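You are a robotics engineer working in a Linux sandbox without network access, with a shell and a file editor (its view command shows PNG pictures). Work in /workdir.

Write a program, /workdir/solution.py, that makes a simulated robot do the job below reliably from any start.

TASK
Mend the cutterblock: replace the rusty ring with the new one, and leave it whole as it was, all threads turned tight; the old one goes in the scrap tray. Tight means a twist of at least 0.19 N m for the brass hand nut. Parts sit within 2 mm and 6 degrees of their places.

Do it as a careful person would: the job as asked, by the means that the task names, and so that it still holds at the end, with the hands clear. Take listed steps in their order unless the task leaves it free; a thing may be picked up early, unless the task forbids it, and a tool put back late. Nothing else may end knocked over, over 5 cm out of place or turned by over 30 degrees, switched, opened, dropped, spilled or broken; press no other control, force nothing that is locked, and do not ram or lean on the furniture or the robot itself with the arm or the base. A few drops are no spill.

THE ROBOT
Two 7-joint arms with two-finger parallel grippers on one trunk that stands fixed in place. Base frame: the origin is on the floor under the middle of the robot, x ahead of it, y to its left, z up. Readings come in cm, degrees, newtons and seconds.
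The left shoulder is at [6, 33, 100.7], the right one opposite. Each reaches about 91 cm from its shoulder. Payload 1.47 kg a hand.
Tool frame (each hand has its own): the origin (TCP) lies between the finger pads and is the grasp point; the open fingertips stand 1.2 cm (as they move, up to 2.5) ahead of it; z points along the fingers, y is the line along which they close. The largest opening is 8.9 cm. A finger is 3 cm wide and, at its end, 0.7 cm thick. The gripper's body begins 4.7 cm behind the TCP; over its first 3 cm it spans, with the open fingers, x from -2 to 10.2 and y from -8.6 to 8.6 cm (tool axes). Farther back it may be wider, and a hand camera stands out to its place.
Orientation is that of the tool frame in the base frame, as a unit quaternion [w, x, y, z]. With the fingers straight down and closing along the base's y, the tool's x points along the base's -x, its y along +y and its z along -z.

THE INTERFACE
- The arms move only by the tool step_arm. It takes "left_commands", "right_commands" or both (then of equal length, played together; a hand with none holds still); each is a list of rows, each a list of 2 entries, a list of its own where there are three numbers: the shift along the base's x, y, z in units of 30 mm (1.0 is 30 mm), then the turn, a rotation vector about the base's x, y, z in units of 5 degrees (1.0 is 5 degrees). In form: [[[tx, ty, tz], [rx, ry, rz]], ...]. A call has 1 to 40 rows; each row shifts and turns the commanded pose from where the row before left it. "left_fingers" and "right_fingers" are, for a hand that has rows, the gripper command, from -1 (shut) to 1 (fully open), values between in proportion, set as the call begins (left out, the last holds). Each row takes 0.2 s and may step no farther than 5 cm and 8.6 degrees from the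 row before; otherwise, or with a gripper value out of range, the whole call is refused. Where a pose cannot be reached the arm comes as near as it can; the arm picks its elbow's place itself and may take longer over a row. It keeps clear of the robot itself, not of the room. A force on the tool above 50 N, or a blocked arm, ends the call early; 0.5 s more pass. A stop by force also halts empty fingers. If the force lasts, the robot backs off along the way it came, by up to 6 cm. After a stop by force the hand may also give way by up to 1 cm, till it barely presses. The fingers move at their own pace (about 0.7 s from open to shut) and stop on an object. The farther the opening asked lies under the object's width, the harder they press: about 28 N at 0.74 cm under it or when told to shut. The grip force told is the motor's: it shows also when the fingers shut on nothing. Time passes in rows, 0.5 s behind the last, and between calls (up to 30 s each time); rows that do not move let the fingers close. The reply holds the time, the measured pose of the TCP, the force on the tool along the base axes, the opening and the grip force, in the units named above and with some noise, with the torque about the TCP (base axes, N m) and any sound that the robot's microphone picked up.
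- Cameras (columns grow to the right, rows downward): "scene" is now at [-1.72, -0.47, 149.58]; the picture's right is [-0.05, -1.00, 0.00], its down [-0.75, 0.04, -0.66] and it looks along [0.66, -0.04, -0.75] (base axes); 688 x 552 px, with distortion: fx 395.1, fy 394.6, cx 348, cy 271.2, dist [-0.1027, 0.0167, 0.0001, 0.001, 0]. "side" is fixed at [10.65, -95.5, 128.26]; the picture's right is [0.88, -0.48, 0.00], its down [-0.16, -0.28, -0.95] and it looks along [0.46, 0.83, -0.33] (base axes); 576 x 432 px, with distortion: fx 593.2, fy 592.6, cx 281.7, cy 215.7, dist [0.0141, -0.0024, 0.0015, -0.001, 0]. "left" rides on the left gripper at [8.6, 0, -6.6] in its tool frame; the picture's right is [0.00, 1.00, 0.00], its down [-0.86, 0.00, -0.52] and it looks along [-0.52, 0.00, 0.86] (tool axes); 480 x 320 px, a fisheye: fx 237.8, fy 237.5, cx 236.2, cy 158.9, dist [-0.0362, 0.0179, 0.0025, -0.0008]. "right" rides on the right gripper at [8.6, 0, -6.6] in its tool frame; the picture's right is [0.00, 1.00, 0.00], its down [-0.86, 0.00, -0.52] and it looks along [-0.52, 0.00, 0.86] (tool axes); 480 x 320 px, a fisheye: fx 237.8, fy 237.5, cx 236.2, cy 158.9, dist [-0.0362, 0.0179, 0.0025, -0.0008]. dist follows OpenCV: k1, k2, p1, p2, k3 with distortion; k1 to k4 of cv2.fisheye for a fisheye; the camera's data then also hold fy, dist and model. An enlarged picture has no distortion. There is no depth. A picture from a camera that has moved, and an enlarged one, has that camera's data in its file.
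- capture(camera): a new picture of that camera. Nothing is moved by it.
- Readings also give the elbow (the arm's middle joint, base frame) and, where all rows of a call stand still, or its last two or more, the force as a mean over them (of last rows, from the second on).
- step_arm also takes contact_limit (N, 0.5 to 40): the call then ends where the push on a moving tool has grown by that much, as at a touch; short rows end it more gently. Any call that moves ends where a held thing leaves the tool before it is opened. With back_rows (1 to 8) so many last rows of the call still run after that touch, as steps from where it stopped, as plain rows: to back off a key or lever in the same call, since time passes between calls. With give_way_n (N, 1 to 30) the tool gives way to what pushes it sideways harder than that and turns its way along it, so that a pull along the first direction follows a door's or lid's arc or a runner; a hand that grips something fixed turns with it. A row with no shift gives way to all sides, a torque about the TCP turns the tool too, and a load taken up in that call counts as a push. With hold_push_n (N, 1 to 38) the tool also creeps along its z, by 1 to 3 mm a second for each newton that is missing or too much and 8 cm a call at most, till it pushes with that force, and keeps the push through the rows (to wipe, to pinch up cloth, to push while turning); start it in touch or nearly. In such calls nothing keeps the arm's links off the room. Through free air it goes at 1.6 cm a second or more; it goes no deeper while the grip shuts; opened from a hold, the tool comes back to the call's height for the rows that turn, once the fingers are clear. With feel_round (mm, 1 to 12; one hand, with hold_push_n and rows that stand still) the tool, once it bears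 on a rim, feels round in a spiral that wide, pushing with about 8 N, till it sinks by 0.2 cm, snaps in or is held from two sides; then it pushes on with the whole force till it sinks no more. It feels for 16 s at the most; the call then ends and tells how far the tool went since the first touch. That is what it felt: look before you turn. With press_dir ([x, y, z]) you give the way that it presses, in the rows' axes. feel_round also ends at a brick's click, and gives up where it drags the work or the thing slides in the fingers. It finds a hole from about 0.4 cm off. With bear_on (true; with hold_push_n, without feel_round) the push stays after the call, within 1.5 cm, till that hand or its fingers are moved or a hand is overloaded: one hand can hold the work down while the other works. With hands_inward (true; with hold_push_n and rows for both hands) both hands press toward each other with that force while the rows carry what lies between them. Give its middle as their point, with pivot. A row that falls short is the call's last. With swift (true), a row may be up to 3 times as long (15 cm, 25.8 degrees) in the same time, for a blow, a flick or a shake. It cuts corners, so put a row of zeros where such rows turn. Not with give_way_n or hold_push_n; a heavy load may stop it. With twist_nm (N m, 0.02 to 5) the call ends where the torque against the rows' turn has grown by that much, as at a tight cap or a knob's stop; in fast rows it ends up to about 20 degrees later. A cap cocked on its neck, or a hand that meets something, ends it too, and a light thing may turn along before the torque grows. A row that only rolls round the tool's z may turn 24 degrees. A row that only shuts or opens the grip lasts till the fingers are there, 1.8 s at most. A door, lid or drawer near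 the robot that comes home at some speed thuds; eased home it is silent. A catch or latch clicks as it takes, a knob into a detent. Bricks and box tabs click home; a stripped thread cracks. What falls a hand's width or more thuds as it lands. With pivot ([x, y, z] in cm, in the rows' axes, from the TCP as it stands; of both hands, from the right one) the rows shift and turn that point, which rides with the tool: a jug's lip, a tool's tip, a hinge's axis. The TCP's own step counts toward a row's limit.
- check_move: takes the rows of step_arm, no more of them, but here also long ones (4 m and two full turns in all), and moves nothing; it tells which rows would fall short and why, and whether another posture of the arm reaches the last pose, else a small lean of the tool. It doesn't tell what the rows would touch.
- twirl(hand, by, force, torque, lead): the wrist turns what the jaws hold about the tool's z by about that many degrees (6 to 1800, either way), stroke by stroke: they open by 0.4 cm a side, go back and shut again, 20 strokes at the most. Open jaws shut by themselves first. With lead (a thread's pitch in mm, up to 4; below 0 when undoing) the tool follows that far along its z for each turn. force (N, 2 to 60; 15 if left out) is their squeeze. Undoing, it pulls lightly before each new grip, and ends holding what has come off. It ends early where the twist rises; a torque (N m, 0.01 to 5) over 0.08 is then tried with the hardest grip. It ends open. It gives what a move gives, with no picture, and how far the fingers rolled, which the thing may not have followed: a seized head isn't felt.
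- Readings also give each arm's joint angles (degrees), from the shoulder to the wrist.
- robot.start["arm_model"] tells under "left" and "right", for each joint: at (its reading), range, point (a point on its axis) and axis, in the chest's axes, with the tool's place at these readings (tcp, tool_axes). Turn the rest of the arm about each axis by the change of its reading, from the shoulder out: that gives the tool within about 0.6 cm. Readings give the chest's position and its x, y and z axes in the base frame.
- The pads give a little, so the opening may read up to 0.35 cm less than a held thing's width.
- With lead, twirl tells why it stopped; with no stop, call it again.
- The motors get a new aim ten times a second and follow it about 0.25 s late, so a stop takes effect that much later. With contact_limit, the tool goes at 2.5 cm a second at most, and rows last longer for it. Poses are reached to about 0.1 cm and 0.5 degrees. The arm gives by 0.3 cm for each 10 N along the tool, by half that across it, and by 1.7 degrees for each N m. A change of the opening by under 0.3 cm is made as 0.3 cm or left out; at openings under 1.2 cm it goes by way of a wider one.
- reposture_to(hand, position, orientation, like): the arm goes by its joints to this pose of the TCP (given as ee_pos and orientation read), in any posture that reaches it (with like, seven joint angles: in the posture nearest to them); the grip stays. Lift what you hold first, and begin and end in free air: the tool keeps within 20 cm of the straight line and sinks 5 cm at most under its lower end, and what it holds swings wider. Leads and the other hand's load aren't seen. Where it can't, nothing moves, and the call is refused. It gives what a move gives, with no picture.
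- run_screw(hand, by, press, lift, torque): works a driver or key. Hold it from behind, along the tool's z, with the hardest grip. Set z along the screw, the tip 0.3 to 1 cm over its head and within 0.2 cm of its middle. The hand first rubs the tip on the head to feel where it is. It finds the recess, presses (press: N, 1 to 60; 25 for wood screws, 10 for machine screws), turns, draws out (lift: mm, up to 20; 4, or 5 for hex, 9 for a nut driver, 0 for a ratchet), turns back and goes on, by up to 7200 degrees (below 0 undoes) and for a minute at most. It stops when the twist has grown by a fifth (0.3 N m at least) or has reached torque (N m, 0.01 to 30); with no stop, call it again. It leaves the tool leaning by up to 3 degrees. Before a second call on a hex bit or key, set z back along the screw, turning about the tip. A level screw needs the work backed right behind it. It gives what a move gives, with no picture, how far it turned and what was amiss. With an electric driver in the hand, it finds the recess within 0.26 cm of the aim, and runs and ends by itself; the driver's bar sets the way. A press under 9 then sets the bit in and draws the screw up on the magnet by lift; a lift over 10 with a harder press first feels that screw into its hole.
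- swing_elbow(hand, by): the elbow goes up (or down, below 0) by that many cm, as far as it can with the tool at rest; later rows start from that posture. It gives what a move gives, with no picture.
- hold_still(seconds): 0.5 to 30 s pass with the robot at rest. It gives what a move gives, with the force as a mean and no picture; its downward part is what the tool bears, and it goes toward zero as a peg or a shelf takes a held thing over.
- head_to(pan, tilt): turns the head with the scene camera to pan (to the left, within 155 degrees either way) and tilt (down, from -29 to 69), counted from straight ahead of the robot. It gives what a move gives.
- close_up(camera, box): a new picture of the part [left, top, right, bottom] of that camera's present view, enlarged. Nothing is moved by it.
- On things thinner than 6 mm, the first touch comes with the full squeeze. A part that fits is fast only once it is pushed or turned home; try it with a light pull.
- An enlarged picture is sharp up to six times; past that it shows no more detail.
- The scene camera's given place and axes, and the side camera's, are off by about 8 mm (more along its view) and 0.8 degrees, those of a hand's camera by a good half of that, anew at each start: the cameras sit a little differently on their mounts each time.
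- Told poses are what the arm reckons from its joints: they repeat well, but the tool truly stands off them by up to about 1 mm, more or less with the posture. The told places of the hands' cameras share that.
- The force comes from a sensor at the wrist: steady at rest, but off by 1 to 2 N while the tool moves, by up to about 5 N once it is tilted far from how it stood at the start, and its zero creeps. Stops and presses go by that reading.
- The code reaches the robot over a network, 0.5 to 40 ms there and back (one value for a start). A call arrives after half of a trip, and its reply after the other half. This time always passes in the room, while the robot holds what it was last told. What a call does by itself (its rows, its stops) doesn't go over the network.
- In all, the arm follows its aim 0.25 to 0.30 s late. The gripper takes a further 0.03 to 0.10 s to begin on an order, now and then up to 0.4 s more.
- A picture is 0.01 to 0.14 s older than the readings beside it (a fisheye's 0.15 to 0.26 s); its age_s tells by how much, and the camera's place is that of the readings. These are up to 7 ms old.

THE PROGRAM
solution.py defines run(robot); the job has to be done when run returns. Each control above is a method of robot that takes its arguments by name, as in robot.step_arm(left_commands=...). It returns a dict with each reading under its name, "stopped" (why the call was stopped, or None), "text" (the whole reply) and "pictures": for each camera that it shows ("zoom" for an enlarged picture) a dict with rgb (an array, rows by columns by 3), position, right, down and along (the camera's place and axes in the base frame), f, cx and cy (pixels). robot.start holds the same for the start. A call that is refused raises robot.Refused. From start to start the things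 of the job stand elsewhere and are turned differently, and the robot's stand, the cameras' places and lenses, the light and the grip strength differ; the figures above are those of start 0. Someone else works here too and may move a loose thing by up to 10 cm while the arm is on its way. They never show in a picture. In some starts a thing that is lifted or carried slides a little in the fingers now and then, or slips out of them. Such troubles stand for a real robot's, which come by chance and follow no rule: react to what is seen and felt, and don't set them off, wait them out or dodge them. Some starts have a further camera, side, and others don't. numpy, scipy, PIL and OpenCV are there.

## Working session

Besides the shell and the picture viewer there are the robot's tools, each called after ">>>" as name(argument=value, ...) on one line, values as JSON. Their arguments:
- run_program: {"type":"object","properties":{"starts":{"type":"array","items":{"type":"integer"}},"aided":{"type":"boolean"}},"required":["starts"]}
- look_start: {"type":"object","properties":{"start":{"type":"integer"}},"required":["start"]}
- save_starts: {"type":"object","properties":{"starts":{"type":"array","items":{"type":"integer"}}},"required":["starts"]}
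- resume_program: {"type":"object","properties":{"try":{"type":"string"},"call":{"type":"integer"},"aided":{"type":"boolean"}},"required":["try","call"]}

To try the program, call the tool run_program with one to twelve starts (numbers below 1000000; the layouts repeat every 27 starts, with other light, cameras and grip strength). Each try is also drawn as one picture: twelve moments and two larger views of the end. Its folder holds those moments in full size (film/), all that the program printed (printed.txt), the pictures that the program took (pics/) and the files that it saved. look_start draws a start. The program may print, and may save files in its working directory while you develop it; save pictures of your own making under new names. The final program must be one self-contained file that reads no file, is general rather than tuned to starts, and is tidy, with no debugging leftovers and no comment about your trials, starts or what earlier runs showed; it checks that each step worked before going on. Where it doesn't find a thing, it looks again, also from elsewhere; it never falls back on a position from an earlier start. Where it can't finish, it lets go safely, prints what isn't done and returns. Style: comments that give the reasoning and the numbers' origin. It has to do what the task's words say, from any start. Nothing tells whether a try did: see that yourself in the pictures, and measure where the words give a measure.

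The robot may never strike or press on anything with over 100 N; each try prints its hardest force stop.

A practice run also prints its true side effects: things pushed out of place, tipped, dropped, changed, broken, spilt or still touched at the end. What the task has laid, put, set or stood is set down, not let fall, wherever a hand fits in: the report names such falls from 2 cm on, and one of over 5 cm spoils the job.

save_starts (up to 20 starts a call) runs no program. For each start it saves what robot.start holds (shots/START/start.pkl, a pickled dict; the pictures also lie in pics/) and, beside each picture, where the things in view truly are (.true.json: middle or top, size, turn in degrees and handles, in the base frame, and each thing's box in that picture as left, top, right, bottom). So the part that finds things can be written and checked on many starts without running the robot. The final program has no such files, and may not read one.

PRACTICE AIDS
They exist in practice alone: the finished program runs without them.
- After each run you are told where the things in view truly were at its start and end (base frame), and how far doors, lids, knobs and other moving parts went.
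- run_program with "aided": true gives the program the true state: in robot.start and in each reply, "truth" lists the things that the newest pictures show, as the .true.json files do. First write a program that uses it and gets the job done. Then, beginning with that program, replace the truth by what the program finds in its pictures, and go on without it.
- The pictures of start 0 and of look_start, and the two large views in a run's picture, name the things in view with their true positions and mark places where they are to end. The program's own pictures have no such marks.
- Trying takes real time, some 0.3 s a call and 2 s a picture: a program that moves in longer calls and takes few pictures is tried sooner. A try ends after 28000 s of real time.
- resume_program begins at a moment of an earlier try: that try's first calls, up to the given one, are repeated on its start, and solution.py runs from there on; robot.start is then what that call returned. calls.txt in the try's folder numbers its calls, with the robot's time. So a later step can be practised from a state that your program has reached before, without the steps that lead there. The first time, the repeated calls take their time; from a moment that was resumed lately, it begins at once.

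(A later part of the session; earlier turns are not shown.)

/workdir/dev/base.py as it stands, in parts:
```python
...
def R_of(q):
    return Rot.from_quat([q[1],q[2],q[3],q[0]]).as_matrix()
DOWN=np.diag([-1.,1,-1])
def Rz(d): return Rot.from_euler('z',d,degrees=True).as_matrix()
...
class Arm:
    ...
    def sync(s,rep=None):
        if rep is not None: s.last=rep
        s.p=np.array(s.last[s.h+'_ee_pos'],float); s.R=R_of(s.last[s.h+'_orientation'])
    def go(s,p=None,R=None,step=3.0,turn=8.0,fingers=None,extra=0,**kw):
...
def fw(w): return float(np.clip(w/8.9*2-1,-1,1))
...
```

```bash
cd /workdir/runs/009*; cat printed.txt | cut -c1-330; tail -3 calls.txt
```

```text
new 90.0 t 323.1 [74.13, 27.77, 99.34] yaw 17.8 tilt 4.17 F [-0.2, 0.3, -0.1] T [-0.05, -0.04, 0.0] w 0.0 |  | ['stops so far: 6, the hardest at 80 N']
new 88.5 t 324.7 [74.12, 27.8, 97.82] yaw 17.8 tilt 4.27 F [-0.4, 0.4, 0.0] T [-0.06, -0.07, 0.01] w 0.0 |  | ['stops so far: 6, the hardest at 80 N']
new 85.2 t 327.4 [74.11, 27.82, 94.52] yaw 17.8 tilt 4.27 F [0.1, 0.4, -0.2] T [-0.05, 0.02, 0.0] w 0.0 |  | ['stops so far: 6, the hardest at 80 N']
new 84.2 t 328.7 [74.11, 27.8, 93.55] yaw 17.8 tilt 4.27 F [0.3, 0.2, -0.1] T [-0.02, 0.04, 0.0] w 0.0 |  | ['stops so far: 6, the hardest at 80 N']
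   TRUE [('ring', [70.4, 11.5, 84.1], 18.0, 0), ('rusty ring', [70.3, 11.5, 82.7], -3.0, 0)]
open t 330.1 [74.11, 27.81, 93.54] yaw 17.8 tilt 4.27 F [0.0, 0.4, -0.2] T [-0.05, -0.01, 0.0] w 7.0 |  | ['stops so far: 6, the hardest at 80 N']
   TRUE [('ring', [70.4, 11.5, 84.1], 18.0, 0), ('rusty ring', [70.3, 11.5, 82.7], -3.0, 0)]
grip top t 336.1 [59.53, 30.84, 84.3] yaw 35.9 tilt 4.20 F [0.1, 0.5, -0.2] T [-0.06, 0.0, 0.0] w 0.0 |  | ['stops so far: 6, the hardest at 80 N']
over t 339.5 [74.14, 28.04, 100.07] yaw 40.8 tilt 4.43 F [-0.1, 0.3, -0.2] T [-0.04, -0.03, 0.0] w 0.0 |  | ['stops so far: 6, the hardest at 80 N']
   TRUE [('ring', [70.4, 11.5, 84.1], 18.0, 0), ('rusty ring', [70.3, 11.5, 82.7], -3.0, 0)]
top down t 342.3 [74.1, 28.04, 94.54] yaw 40.8 tilt 4.43 F [-0.1, 0.3, -0.1] T [-0.05, -0.03, 0.0] w 0.0 |  | ['stops so far: 6, the hardest at 80 N']
top seat t 362.8 [74.1, 27.91, 85.2] yaw 40.8 tilt 4.43 F [0.0, 0.1, -0.2] T [-0.01, -0.01, 0.01] w 0.0 |  | ['stops so far: 6, the hardest at 80 N']
   TRUE [('ring', [70.4, 11.5, 84.1], 18.0, 0), ('rusty ring', [70.3, 11.5, 82.7], -3.0, 0)]
wiggle t 365.0 [74.21, 27.84, 82.72] yaw 33.0 tilt 4.42 F [0.1, 0.1, 0.1] T [-0.01, 0.01, 0.01] w 0.0 |  | ['stops so far: 6, the hardest at 80 N']
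   TRUE [('ring', [70.4, 11.5, 84.1], 18.0, 0), ('rusty ring', [70.3, 11.5, 82.7], -3.0, 0)]
open t 366.3 [74.22, 27.79, 82.74] yaw 33.0 tilt 4.42 F [-0.1, 0.1, 0.0] T [0.0, -0.01, 0.01] w 7.0 |  | ['stops so far: 6, the hardest at 80 N']
   TRUE [('ring', [70.4, 11.5, 84.1], 18.0, 0), ('rusty ring', [70.3, 11.5, 82.7], -3.0, 0)]
grip collar t 373.3 [67.16, 34.94, 76.58] yaw 49.7 tilt 0.00 F [0.1, 0.1, 0.1] T [-0.02, 0.0, -0.01] w 0.0 |  | ['stops so far: 6, the hardest at 80 N']
over t 376.2 [69.54, 16.9, 92.07] yaw 74.8 tilt 0.34 F [0.3, -0.2, -0.2] T [0.02, 0.02, 0.0] w 0.0 |  | ['stops so far: 6, the hardest at 80 N']
   TRUE [('top collar', [70.4, 11.5, 85.2], 38.0, 0)]
collar down t 378.4 [69.51, 16.98, 88.0] yaw 75.0 tilt 0.16 F [0.0, 0.2, 0.0] T [-0.02, 0.0, 0.01] w 0.0 |  | ['stops so far: 6, the hardest at 80 N']
collar seat t 380.9 [69.51, 16.99, 87.04] yaw 75.0 tilt 0.16 F [0.0, 0.0, 0.0] T [0.0, -0.01, 0.01] w 0.0 |  | ['stops so far: 6, the hardest at 80 N']
   TRUE [('top collar', [70.4, 11.5, 85.2], 38.0, 0)]
wiggle t 384.1 [69.57, 16.97, 83.57] yaw 39.5 tilt 1.04 F [-2.2, 1.2, 0.9] T [-0.14, -0.1, -0.08] w 0.0 | stopped in row 14 (left hand): the torque grew by the amount asked; the commanded pose is  | ['stops so far: 6, the hardest at 80 N\nstopped in row 14 (left hand): the torque grew by the amount asked; the commanded pose is n
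   TRUE [('top collar', [70.4, 11.5, 85.2], 38.0, 0)]
open t 385.3 [69.69, 18.13, 83.36] yaw 40.6 tilt 0.23 F [-1.6, 11.4, -1.6] T [-0.02, 0.0, 0.11] w 5.99 |  | ['stops so far: 6, the hardest at 80 N']
   TRUE [('top collar', [70.4, 11.6, 85.2], 32.0, 0)]
grip bearing t 392.5 [57.26, 30.11, 76.73] yaw 50.2 tilt 0.47 F [0.0, 0.1, -0.2] T [-0.01, -0.02, 0.0] w 0.0 |  | ['stops so far: 6, the hardest at 80 N']
over t 395.1 [69.62, 17.11, 92.11] yaw 50.4 tilt 0.70 F [0.2, 0.4, 0.0] T [-0.04, 0.0, -0.01] w 0.0 |  | ['stops so far: 6, the hardest at 80 N']
bearing down t 397.1 [69.64, 16.99, 88.98] yaw 50.3 tilt 0.58 F [-0.1, 0.0, -0.1] T [0.0, -0.03, 0.0] w 0.0 |  | ['stops so far: 6, the hardest at 80 N']
bearing seat t 399.0 [69.63, 17.01, 88.35] yaw 50.3 tilt 0.47 F [0.0, 0.1, 0.0] T [-0.01, -0.01, 0.0] w 0.0 |  | ['stops so far: 6, the hardest at 80 N']
   TRUE []
grip nut t 407.2 [58.11, 39.96, 76.82] yaw 90.2 tilt 0.36 F [-0.2, 0.1, -0.3] T [-0.02, -0.05, 0.0] w 4.12 |  | ['stops so far: 6, the hardest at 80 N']
over t 410.4 [69.66, 16.98, 92.11] yaw 90.2 tilt 0.47 F [-0.8, -0.1, -1.7] T [0.02, -0.12, 0.01] w 4.12 |  | ['stops so far: 6, the hardest at 80 N']
wound t 413.0 [69.68, 16.95, 92.16] yaw -50.1 tilt 0.65 F [-0.2, 0.3, -1.0] T [-0.05, -0.04, 0.0] w 4.12 |  | ['stops so far: 6, the hardest at 80 N']
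   TRUE [('brass hand nut', [69.7, 16.8, 90.2], -51.0, 0)]
163 410.4 s step_arm
164 413.0 s step_arm
165 413.0 s capture
```

```bash
cd /workdir/runs; paste <(sed -n 25,75p 007*/calls.txt) <(sed -n 25,75p 009*/calls.txt) | cut -c1-200; ls 009*; head -c 1500 009*/printed.txt | head -3
```

```text
25 191.1 s twirl	25 191.1 s twirl
26 191.1 s capture	26 191.1 s capture
27 226.4 s twirl	27 226.4 s twirl
28 226.4 s capture	28 226.4 s capture
29 226.4 s capture	29 226.4 s capture
30 227.3 s step_arm	30 227.3 s step_arm
31 229.0 s step_arm	31 229.0 s step_arm
32 230.5 s step_arm	32 230.5 s step_arm
33 230.5 s close_up	33 230.5 s close_up
34 232.8 s step_arm	34 232.8 s step_arm
35 234.7 s step_arm	35 234.7 s step_arm
36 236.8 s step_arm	36 236.8 s step_arm
37 238.8 s step_arm	37 238.8 s step_arm
38 239.7 s step_arm	38 239.7 s step_arm
39 240.7 s step_arm	39 240.7 s step_arm
40 240.7 s close_up	40 240.7 s close_up
41 242.0 s step_arm	41 242.0 s step_arm
42 244.1 s step_arm	42 244.1 s step_arm
43 244.1 s close_up	43 244.1 s close_up
44 245.4 s step_arm	44 245.4 s step_arm
45 246.9 s step_arm	45 246.9 s step_arm
46 248.2 s step_arm	46 248.2 s step_arm
47 248.2 s close_up	47 248.2 s close_up
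48 248.4 s close_up	48 248.4 s close_up
49 250.8 s step_arm	49 249.9 s step_arm
50 252.8 s step_arm	50 251.3 s step_arm
51 254.8 s step_arm	51 253.2 s step_arm
52 255.7 s step_arm	52 254.4 s step_arm
53 256.6 s step_arm	53 255.3 s step_arm
54 256.6 s close_up	54 255.3 s close_up
55 257.9 s step_arm	55 256.6 s step_arm
56 259.3 s step_arm	56 257.9 s step_arm
57 259.3 s close_up	57 258.0 s close_up
58 260.7 s step_arm	58 259.4 s step_arm
59 262.3 s step_arm	59 260.2 s step_arm
60 263.9 s step_arm	60 261.8 s step_arm
61 263.9 s close_up	61 261.8 s close_up
62 264.1 s close_up	62 262.0 s close_up
63 265.6 s step_arm	63 263.7 s step_arm
64 267.1 s step_arm	64 265.2 s step_arm
65 268.9 s step_arm	65 267.3 s step_arm
66 269.9 s step_arm	66 268.6 s step_arm
67 270.8 s step_arm	67 269.5 s step_arm
68 270.8 s close_up	68 269.5 s close_up
69 272.9 s step_arm	69 270.8 s step_arm
70 275.0 s step_arm	70 272.9 s step_arm
71 275.0 s close_up	71 272.9 s close_up
72 277.3 s step_arm	72 274.5 s step_arm
73 278.7 s step_arm	73 275.6 s step_arm
74 280.6 s step_arm	74 278.3 s step_arm
75 280.7 s close_up	75 278.3 s close_up
calls.txt
film
film.png
pics
printed.txt
solution.py
new 90.0 t 323.1 [74.13, 27.77, 99.34] yaw 17.8 tilt 4.17 F [-0.2, 0.3, -0.1] T [-0.05, -0.04, 0.0] w 0.0 |  | ['stops so far: 6, the hardest at 80 N']
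new 88.5 t 324.7 [74.12, 27.8, 97.82] yaw 17.8 tilt 4.27 F [-0.4, 0.4, 0.0] T [-0.06, -0.07, 0.01] w 0.0 |  | ['stops so far: 6, the hardest at 80 N']
new 85.2 t 327.4 [74.11, 27.82, 94.52] yaw 17.8 tilt 4.27 F [0.1, 0.4, -0.2] T [-0.05, 0.02, 0.0] w 0.0 |  | ['stops so far: 6, the hardest at 80 N']
```

View /workdir/runs/009_start0/film.png

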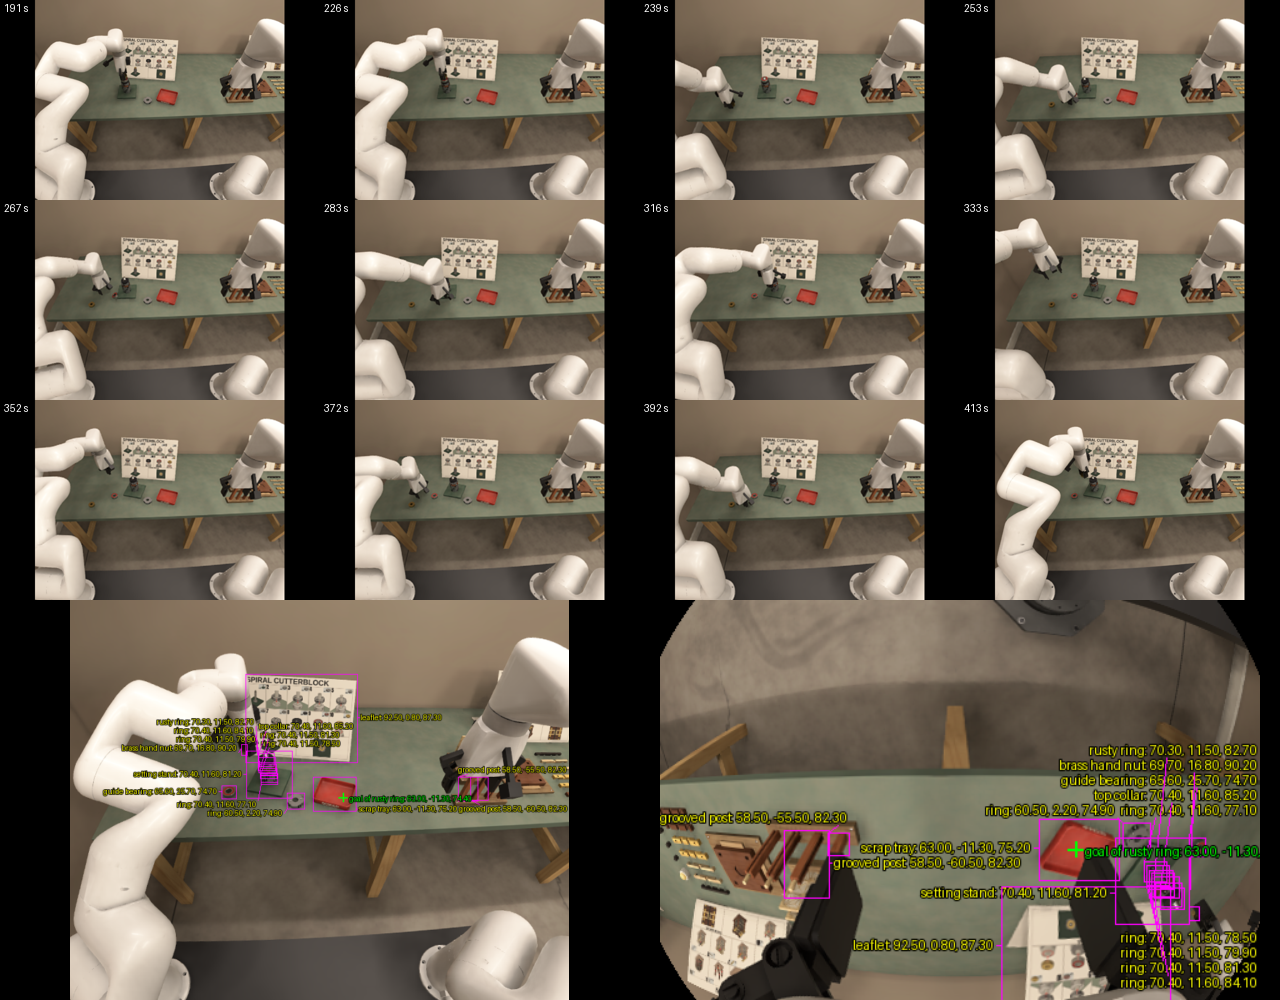

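```bash
cd /workdir/runs/009*; ls film pics | head -60; python3 - <<'EOF'
from PIL import Image
import glob
fs=sorted(glob.glob('film/*.png'))[2:6]
ims=[Image.open(f) for f in fs]; print(ims[0].size)
W,H=ims[0].size
M=Image.new('RGB',(1600,1200))
for i,im in enumerate(ims): M.paste(im.crop((0,int(H*.15),int(W*.62),int(H*.73))).resize((800,600),Image.LANCZOS),((i%2)*800,(i//2)*600))
M.save('/workdir/pics/m.png')
EOF
```

```text
film:
00_191s.png
01_226s.png
02_239s.png
03_253s.png
04_267s.png
05_283s.png
06_316s.png
07_333s.png
08_352s.png
09_372s.png
10_392s.png
11_413s.png

pics:
128_side.json
128_side.png
133_left.json
133_left.png
136_left.json
136_left.png
143_left.json
143_left.png
149_left.json
149_left.png
151_left.json
151_left.png
154_left.json
154_left.png
161_left.json
161_left.png
164_left.json
164_left.png
166_left.json
166_left.png
169_left.json
169_left.png
180_left.json
180_left.png
187_left.json
187_left.png
(640, 400)
```

View /workdir/pics/m.png

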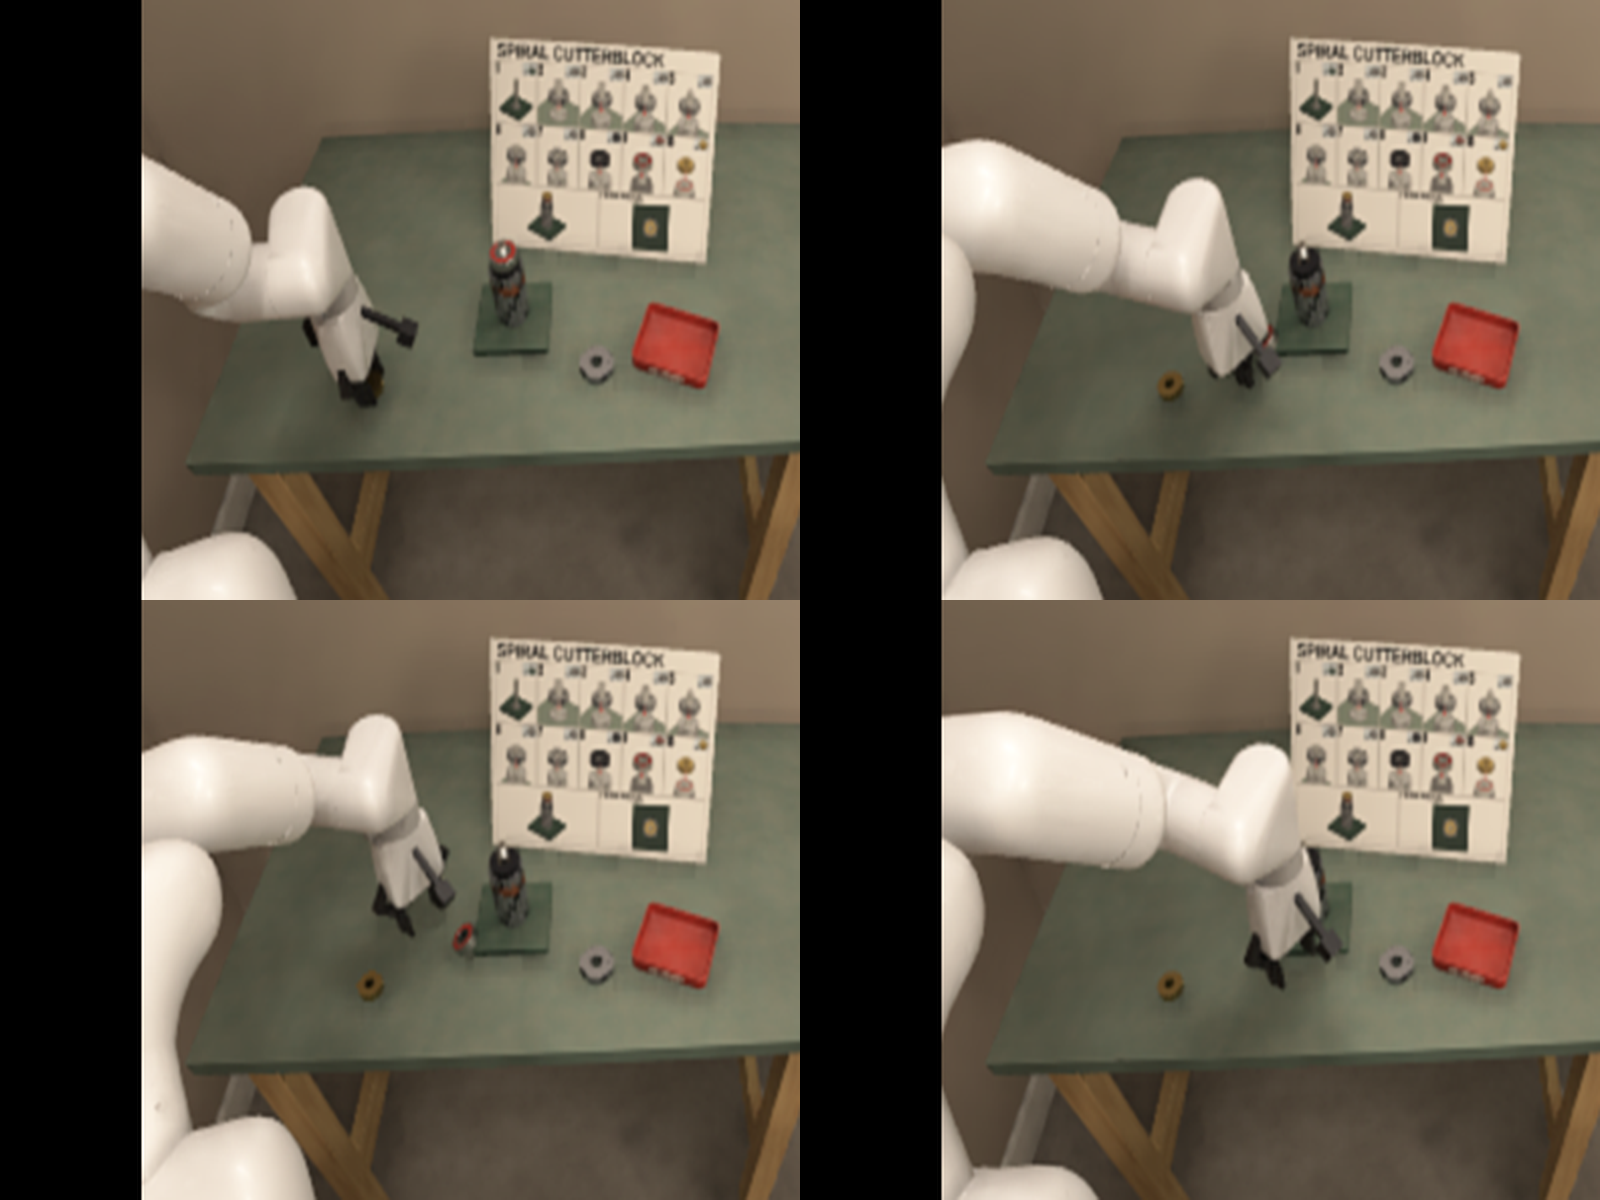

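```bash
cd /workdir; cat dev/base.py > solution.py; cat >> solution.py <<'EOF'
AX=np.array([69.5,17.])
def run(robot):
    L=Arm(robot,'left')
    def O(y): return Rz(y)@DOWN
    def at(xy,z): return [xy[0],xy[1],z]
    def T(n): 
        p=robot.capture(camera='left')
        print('   TRUE',[(t['name'],t['centre'],t['yaw'],t['tilt']) for t in p.get('truth',[]) if 'centre' in t and (n in t['name'] or 'stand' in t['name']) and t['centre'][2]>81])
    def show(tag):
        l=L.last; R=R_of(l['left_orientation']); yaw=np.degrees(np.arctan2(-R[1,0],-R[0,0]))%360
        print(tag,'t',l['time_s'],l['left_ee_pos'],'yaw %.1f tilt %.2f'%(yaw,np.degrees(np.arccos(-R[2,2]))),'F',l['left_ft_force'],'T',l['left_wrist_torque'],'w',l['left_gripper_width'],'J',l['left_joint angles'][0],l['left_joint angles'][6],'|',(l['stopped'] or '')[:70],'|',l['text'].split('head pan')[1].split('\n',1)[1:] )
        return yaw
    def roll(d,dz=0,per=24,extra=0,**kw):
        n=int(np.ceil(abs(d)/per-1e-6)); ax=-L.R[:,2]
        L.last=robot.step_arm(left_commands=[[[0,0,dz/n/3],list(ax*d/n/5)]]*n+[[[0,0,0],[0,0,0]]]*extra,**kw)
        if L.last['stopped'] or 'hold_push_n' in kw: L.sync()
        else: L.R=Rot.from_rotvec(ax*np.radians(d)).as_matrix()@L.R; L.p=L.p+[0,0,dz]
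    L.go(at(AX,90.95),O(270)); L.go(fingers=-1); show('grip')
    L.go(at(AX,92)); roll(50); show('wound')
    L.go(at(AX+[.1,.05],91.3)); L.go(at(L.p,90.6),step=0.1,contact_limit=5); show('touch'); T('nut')
    roll(-280,hold_push_n=4); show('stroke push'); T('nut')
    z=L.p[2]; L.go(at(L.p,z+0.4),step=0.1,contact_limit=6); show('pull'); L.go(at(L.p,z))
    for k in range(9):
        L.go(fingers=fw(4.9)); 
        y=show('open'); L.go(at(AX,L.p[2]),O(y)); roll(320-y); L.go(fingers=-1); show('grip')
        slow=L.p[2]<90.15
        try:
            roll(-280,dz=-0.155,per=8 if slow else 24,twist_nm=0.1)
        except robot.Refused as e:
            print('refused',e); roll(-280,per=8 if slow else 24,hold_push_n=2,twist_nm=0.1)
        show('stroke'); T('nut')
        if L.last['stopped']: break
    L.last=robot.hold_still(seconds=0.5); show('still')
    for k in range(8):
        roll(-3,per=1.5,extra=0); show('inch')
        if abs(L.last['left_wrist_torque'][2])>0.33: break
    T('nut')
    L.last=robot.hold_still(seconds=0.5); show('still')
    L.go(fingers=fw(4.9)); show('open'); T('nut')
    L.go(fingers=-1); show('grip')
    for k in range(6):
        roll(1,per=1); show('undo')
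    T('nut')
EOF
```

```text
(no output)
```

>>> resume_program(try="005_start0", call=27, aided=true)

```text
start 0: the program ran to its end; ended at 316 s after 65 calls; force stops 0; side effects: sh nut is still touched; picture: runs/010_start0/film.png
truly, at the start (base frame, cm): ring middle [69.5, 17.0, 77.1], turned -70.0 degrees; ring middle [69.5, 17.0, 78.5], turned -50.0 degrees; ring middle [69.5, 17.0, 79.9], turned -30.0 degrees; ring middle [69.5, 17.0, 81.3], turned -10.0 degrees; ring middle [60.5, 2.2, 74.9], turned 75.0 degrees; ring middle [69.5, 17.0, 84.1], turned 30.0 degrees; top collar middle [69.5, 17.0, 85.2], turned 50.0 degrees; guide bearing middle [69.5, 17.0, 86.5], turned -90.0 degrees; brass hand nut middle [69.5, 17.0, 88.1], turned -90.0 degrees; rusty ring middle [69.5, 17.0, 82.7], turned 10.0 degrees; scrap tray top [63.0, -11.3, 74.4], turned -111.0 degrees; scrap tray middle [63.0, -11.3, 75.2], turned -111.0 degrees
truly, at the end (base frame, cm): ring middle [69.5, 17.0, 77.1], turned -70.0 degrees; ring middle [69.5, 17.0, 78.5], turned -50.0 degrees; ring middle [69.5, 17.0, 79.9], turned -30.0 degrees; ring middle [69.5, 17.0, 81.3], turned -10.0 degrees; ring middle [60.5, 2.2, 74.9], turned 75.0 degrees; ring middle [69.5, 17.0, 84.1], turned 30.0 degrees; top collar middle [69.5, 17.0, 85.2], turned 50.0 degrees; guide bearing middle [69.5, 17.0, 86.5], turned -90.0 degrees; brass hand nut middle [69.5, 17.0, 88.2], turned -142.0 degrees; rusty ring middle [69.5, 17.0, 82.7], turned 10.0 degrees; scrap tray top [63.0, -11.3, 74.4], turned -111.0 degrees; setting stand middle [69.5, 17.0, 81.2], turned -90.0 degrees; leaflet middle [92.5, 0.8, 87.3], turned -98.0 degrees; scrap tray middle [63.0, -11.3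, 75.2], turned -111.0 degrees; grooved post middle [58.5, -55.5, 82.3], turned -90.0 degrees; grooved post middle [58.5, -60.5, 82.3], turned 0.0 degrees
0.16] w 4.17 J 5.1 -49.0 | stopped in row 28 (left hand): the torque grew by the amount asked; th | ['stopped in row 28 (left hand): the torque grew by the amount asked; the commanded pose is now the measured one']
   TRUE [('brass hand nut', [69.5, 17.0, 88.2], -129.0, 0), ('setting stand', [69.5, 17.0, 81.2], -90.0, 0)]
still t 303.8 [69.51, 17.16, 89.93] yaw 112.2 tilt 0.11 F [-0.3, 0.6, 0.0] T [-0.02, -0.01, -0.15] w 4.17 J 5.1 -49.0 |  | []
inch t 304.7 [69.51, 17.16, 89.93] yaw 109.8 tilt 0.11 F [-0.1, 0.2, -0.1] T [-0.03, -0.01, 0.18] w 4.17 J 4.9 -51.2 |  | []
inch t 305.6 [69.52, 17.16, 89.93] yaw 106.8 tilt 0.11 F [0.0, 0.0, 0.0] T [0.0, 0.01, 0.22] w 4.17 J 4.6 -53.9 |  | []
inch t 306.6 [69.52, 17.16, 89.93] yaw 103.9 tilt 0.11 F [-0.1, -0.1, -0.1] T [-0.01, -0.01, 0.22] w 4.17 J 4.2 -56.7 |  | []
inch t 307.5 [69.53, 17.16, 89.92] yaw 100.9 tilt 0.11 F [0.0, 0.2, -0.2] T [-0.02, 0.0, 0.31] w 4.17 J 3.9 -59.6 |  | []
inch t 308.4 [69.53, 17.16, 89.92] yaw 97.9 tilt 0.11 F [0.0, 0.2, 0.0] T [-0.03, 0.0, 0.34] w 4.17 J 3.6 -62.4 |  | []
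   TRUE [('brass hand nut', [69.5, 17.0, 88.2], -143.0, 0), ('setting stand', [69.5, 17.0, 81.2], -90.0, 0)]
still t 309.5 [69.53, 17.16, 89.92] yaw 97.9 tilt 0.11 F [0.1, 0.2, -0.2] T [-0.06, 0.0, 0.33] w 4.17 J 3.6 -62.4 |  | []
open t 310.4 [69.53, 17.16, 89.92] yaw 97.4 tilt 0.11 F [0.0, 0.2, 0.0] T [-0.02, 0.0, 0.01] w 4.87 J 3.5 -62.9 |  | []
   TRUE [('brass hand nut', [69.5, 17.0, 88.2], -143.0, 0), ('setting stand', [69.5, 17.0, 81.2], -90.0, 0)]
grip t 311.9 [69.53, 17.16, 89.93] yaw 97.4 tilt 0.11 F [-0.2, 0.4, 0.1] T [-0.04, 0.0, 0.01] w 4.17 J 3.5 -62.9 |  | []
undo t 312.6 [69.53, 17.15, 89.92] yaw 97.9 tilt 0.16 F [0.1, 0.3, -0.2] T [-0.04, -0.04, -0.26] w 4.17 J 3.6 -62.4 |  | []
undo t 313.3 [69.53, 17.15, 89.92] yaw 99.0 tilt 0.16 F [0.1, 0.4, -0.1] T [-0.04, -0.02, -0.26] w 4.17 J 3.7 -61.4 |  | []
undo t 314.1 [69.53, 17.14, 89.91] yaw 100.2 tilt 0.16 F [-0.2, 0.2, -0.3] T [-0.03, -0.04, -0.14] w 4.17 J 3.9 -60.2 |  | []
undo t 314.8 [69.53, 17.14, 89.91] yaw 101.0 tilt 0.16 F [0.0, 0.3, -0.1] T [-0.03, -0.01, -0.14] w 4.17 J 4.0 -59.5 |  | []
undo t 315.5 [69.53, 17.13, 89.91] yaw 101.8 tilt 0.11 F [0.3, 0.2, -0.2] T [-0.04, 0.01, -0.28] w 4.17 J 4.0 -58.8 |  | []
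undo t 316.2 [69.53, 17.13, 89.91] yaw 102.8 tilt 0.11 F [0.3, 0.3, -0.1] T [-0.04, 0.01, -0.33] w 4.12 J 4.2 -57.7 |  | []
   TRUE [('brass hand nut', [69.5, 17.0, 88.2], -142.0, 0), ('setting stand', [69.5, 17.0, 81.2], -90.0, 0)]
```

```bash
cd /workdir/runs/010*; cat printed.txt | cut -c1-330; tail -3 calls.txt
```

```text
grip t 228.9 [69.49, 17.02, 90.99] yaw 270.3 tilt 0.00 F [0.0, 0.1, 0.1] T [-0.01, 0.0, 0.0] w 4.12 J 23.2 99.5 |  | []
wound t 230.9 [69.52, 17.08, 91.98] yaw 320.4 tilt 0.11 F [0.4, -0.1, -1.4] T [0.01, 0.06, 0.0] w 4.12 J 28.2 146.7 |  | []
touch t 233.3 [69.56, 17.05, 90.99] yaw 320.2 tilt 0.11 F [0.1, 0.0, -0.4] T [0.01, 0.12, 0.01] w 4.12 J 28.2 146.4 | stopped in row 6 (left hand): the force on the tool changed by as much | ["stopped in row 6 (left hand): the force on the tool changed by as much as was asked; the commanded pose now lies on the row's line, as fa
   TRUE [('brass hand nut', [69.5, 17.0, 89.2], -41.0, 0), ('setting stand', [69.5, 17.0, 81.2], -90.0, 0)]
stroke push t 236.8 [69.57, 17.12, 90.82] yaw 40.4 tilt 0.26 F [-4.5, 2.0, 1.9] T [-0.03, 0.03, 0.03] w 4.12 J -2.0 -116.4 |  | []
   TRUE [('brass hand nut', [69.5, 17.0, 89.1], 40.0, 0), ('setting stand', [69.5, 17.0, 81.2], -90.0, 0)]
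pull t 238.1 [69.57, 17.12, 90.83] yaw 40.2 tilt 0.26 F [-3.0, 1.9, -3.1] T [-0.1, -0.14, -0.02] w 4.12 J -2.0 -116.5 |  | []
open t 239.8 [69.63, 17.07, 90.69] yaw 40.3 tilt 0.26 F [0.2, 0.1, -0.1] T [-0.01, 0.02, 0.0] w 4.87 J -2.0 -116.5 |  | []
grip t 244.9 [69.58, 17.01, 90.76] yaw 319.7 tilt 0.51 F [-0.3, 2.5, 2.0] T [-0.01, 0.01, 0.04] w 4.2 J 28.2 146.2 |  | []
stroke t 247.9 [69.59, 17.14, 90.58] yaw 40.1 tilt 0.23 F [-1.3, 4.6, 1.4] T [-0.13, -0.05, 0.04] w 4.2 J -2.1 -116.8 |  | []
   TRUE [('brass hand nut', [69.5, 17.0, 88.9], 120.0, 0), ('setting stand', [69.5, 17.0, 81.2], -90.0, 0)]
open t 248.9 [69.58, 16.91, 90.55] yaw 40.0 tilt 0.23 F [0.2, 0.2, -0.3] T [-0.02, 0.02, 0.0] w 4.87 J -1.9 -116.7 |  | []
grip t 254.1 [69.61, 17.02, 90.57] yaw 320.0 tilt 0.36 F [2.4, 1.2, -0.2] T [0.0, -0.18, -0.02] w 4.12 J 28.5 146.4 |  | []
stroke t 258.6 [69.62, 17.13, 90.39] yaw 39.7 tilt 0.26 F [2.7, 2.2, 0.1] T [0.23, 0.05, 0.03] w 4.12 J -2.0 -117.0 |  | []
   TRUE [('brass hand nut', [69.5, 17.0, 88.7], -161.0, 0), ('setting stand', [69.5, 17.0, 81.2], -90.0, 0)]
open t 259.6 [69.56, 16.88, 90.37] yaw 39.8 tilt 0.26 F [0.1, 0.3, -0.1] T [-0.05, 0.01, 0.0] w 4.84 J -2.0 -116.8 |  | []
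grip t 264.7 [69.61, 16.99, 90.47] yaw 319.9 tilt 0.41 F [3.3, 1.1, -0.1] T [-0.07, 0.01, -0.03] w 4.17 J 28.4 146.2 |  | []
stroke t 268.0 [69.62, 17.17, 90.29] yaw 39.8 tilt 0.23 F [2.4, 2.6, -0.3] T [0.02, 0.03, 0.02] w 4.17 J -2.2 -116.9 |  | []
   TRUE [('brass hand nut', [69.5, 17.0, 88.6], -81.0, 0), ('setting stand', [69.5, 17.0, 81.2], -90.0, 0)]
open t 269.0 [69.52, 16.97, 90.33] yaw 39.6 tilt 0.41 F [0.2, 0.1, -0.3] T [-0.01, 0.02, 0.0] w 4.87 J -2.4 -117.0 |  | []
grip t 273.6 [69.59, 17.02, 90.34] yaw 319.9 tilt 0.34 F [-0.3, 2.2, 0.2] T [-0.01, -0.01, -0.02] w 4.17 J 28.5 146.2 |  | []
stroke t 277.7 [69.59, 17.13, 90.17] yaw 40.0 tilt 0.26 F [-1.2, 4.0, -0.1] T [-0.04, -0.02, 0.03] w 4.17 J -2.1 -116.7 |  | []
   TRUE [('brass hand nut', [69.5, 17.0, 88.4], -1.0, 0), ('setting stand', [69.5, 17.0, 81.2], -90.0, 0)]
open t 278.6 [69.54, 16.95, 90.2] yaw 39.9 tilt 0.16 F [0.1, 0.3, -0.2] T [-0.03, 0.01, -0.01] w 4.96 J -2.2 -116.7 |  | []
grip t 283.8 [69.57, 17.01, 90.21] yaw 320.0 tilt 0.16 F [0.0, 2.8, 0.2] T [-0.05, 0.01, -0.02] w 4.17 J 28.4 146.2 |  | []
stroke t 287.9 [69.6, 17.12, 90.05] yaw 40.2 tilt 0.11 F [-1.1, 4.0, -0.2] T [-0.03, -0.03, 0.03] w 4.17 J -2.2 -116.5 |  | []
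   TRUE [('brass hand nut', [69.5, 17.0, 88.3], 80.0, 0), ('setting stand', [69.5, 17.0, 81.2], -90.0, 0)]
open t 289.2 [69.6, 17.11, 90.05] yaw 40.1 tilt 0.11 F [0.1, 0.2, -0.1] T [-0.02, 0.01, 0.0] w 4.84 J -2.2 -116.5 |  | []
grip t 294.4 [69.61, 17.0, 90.06] yaw 319.9 tilt 0.73 F [-0.3, 2.6, 0.1] T [0.07, -0.08, -0.02] w 4.17 J 28.5 146.3 |  | []
stroke t 302.7 [69.51, 17.16, 89.93] yaw 112.2 tilt 0.16 F [-0.2, 1.2, 0.0] T [-0.04, -0.02, -0.16] w 4.17 J 5.1 -49.0 | stopped in row 28 (left hand): the torque grew by the amount asked; th | ['stopped in row 28 (left hand): the torque grew by the amount asked; the commanded pose is now the measured one']
   TRUE [('brass hand nut', [69.5, 17.0, 88.2], -129.0, 0), ('setting stand', [69.5, 17.0, 81.2], -90.0, 0)]
still t 303.8 [69.51, 17.16, 89.93] yaw 112.2 tilt 0.11 F [-0.3, 0.6, 0.0] T [-0.02, -0.01, -0.15] w 4.17 J 5.1 -49.0 |  | []
inch t 304.7 [69.51, 17.16, 89.93] yaw 109.8 tilt 0.11 F [-0.1, 0.2, -0.1] T [-0.03, -0.01, 0.18] w 4.17 J 4.9 -51.2 |  | []
inch t 305.6 [69.52, 17.16, 89.93] yaw 106.8 tilt 0.11 F [0.0, 0.0, 0.0] T [0.0, 0.01, 0.22] w 4.17 J 4.6 -53.9 |  | []
inch t 306.6 [69.52, 17.16, 89.93] yaw 103.9 tilt 0.11 F [-0.1, -0.1, -0.1] T [-0.01, -0.01, 0.22] w 4.17 J 4.2 -56.7 |  | []
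inch t 307.5 [69.53, 17.16, 89.92] yaw 100.9 tilt 0.11 F [0.0, 0.2, -0.2] T [-0.02, 0.0, 0.31] w 4.17 J 3.9 -59.6 |  | []
inch t 308.4 [69.53, 17.16, 89.92] yaw 97.9 tilt 0.11 F [0.0, 0.2, 0.0] T [-0.03, 0.0, 0.34] w 4.17 J 3.6 -62.4 |  | []
   TRUE [('brass hand nut', [69.5, 17.0, 88.2], -143.0, 0), ('setting stand', [69.5, 17.0, 81.2], -90.0, 0)]
still t 309.5 [69.53, 17.16, 89.92] yaw 97.9 tilt 0.11 F [0.1, 0.2, -0.2] T [-0.06, 0.0, 0.33] w 4.17 J 3.6 -62.4 |  | []
open t 310.4 [69.53, 17.16, 89.92] yaw 97.4 tilt 0.11 F [0.0, 0.2, 0.0] T [-0.02, 0.0, 0.01] w 4.87 J 3.5 -62.9 |  | []
   TRUE [('brass hand nut', [69.5, 17.0, 88.2], -143.0, 0), ('setting stand', [69.5, 17.0, 81.2], -90.0, 0)]
grip t 311.9 [69.53, 17.16, 89.93] yaw 97.4 tilt 0.11 F [-0.2, 0.4, 0.1] T [-0.04, 0.0, 0.01] w 4.17 J 3.5 -62.9 |  | []
undo t 312.6 [69.53, 17.15, 89.92] yaw 97.9 tilt 0.16 F [0.1, 0.3, -0.2] T [-0.04, -0.04, -0.26] w 4.17 J 3.6 -62.4 |  | []
undo t 313.3 [69.53, 17.15, 89.92] yaw 99.0 tilt 0.16 F [0.1, 0.4, -0.1] T [-0.04, -0.02, -0.26] w 4.17 J 3.7 -61.4 |  | []
undo t 314.1 [69.53, 17.14, 89.91] yaw 100.2 tilt 0.16 F [-0.2, 0.2, -0.3] T [-0.03, -0.04, -0.14] w 4.17 J 3.9 -60.2 |  | []
undo t 314.8 [69.53, 17.14, 89.91] yaw 101.0 tilt 0.16 F [0.0, 0.3, -0.1] T [-0.03, -0.01, -0.14] w 4.17 J 4.0 -59.5 |  | []
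undo t 315.5 [69.53, 17.13, 89.91] yaw 101.8 tilt 0.11 F [0.3, 0.2, -0.2] T [-0.04, 0.01, -0.28] w 4.17 J 4.0 -58.8 |  | []
undo t 316.2 [69.53, 17.13, 89.91] yaw 102.8 tilt 0.11 F [0.3, 0.3, -0.1] T [-0.04, 0.01, -0.33] w 4.12 J 4.2 -57.7 |  | []
   TRUE [('brass hand nut', [69.5, 17.0, 88.2], -142.0, 0), ('setting stand', [69.5, 17.0, 81.2], -90.0, 0)]
90 315.5 s step_arm
91 316.2 s step_arm
92 316.3 s capture
```

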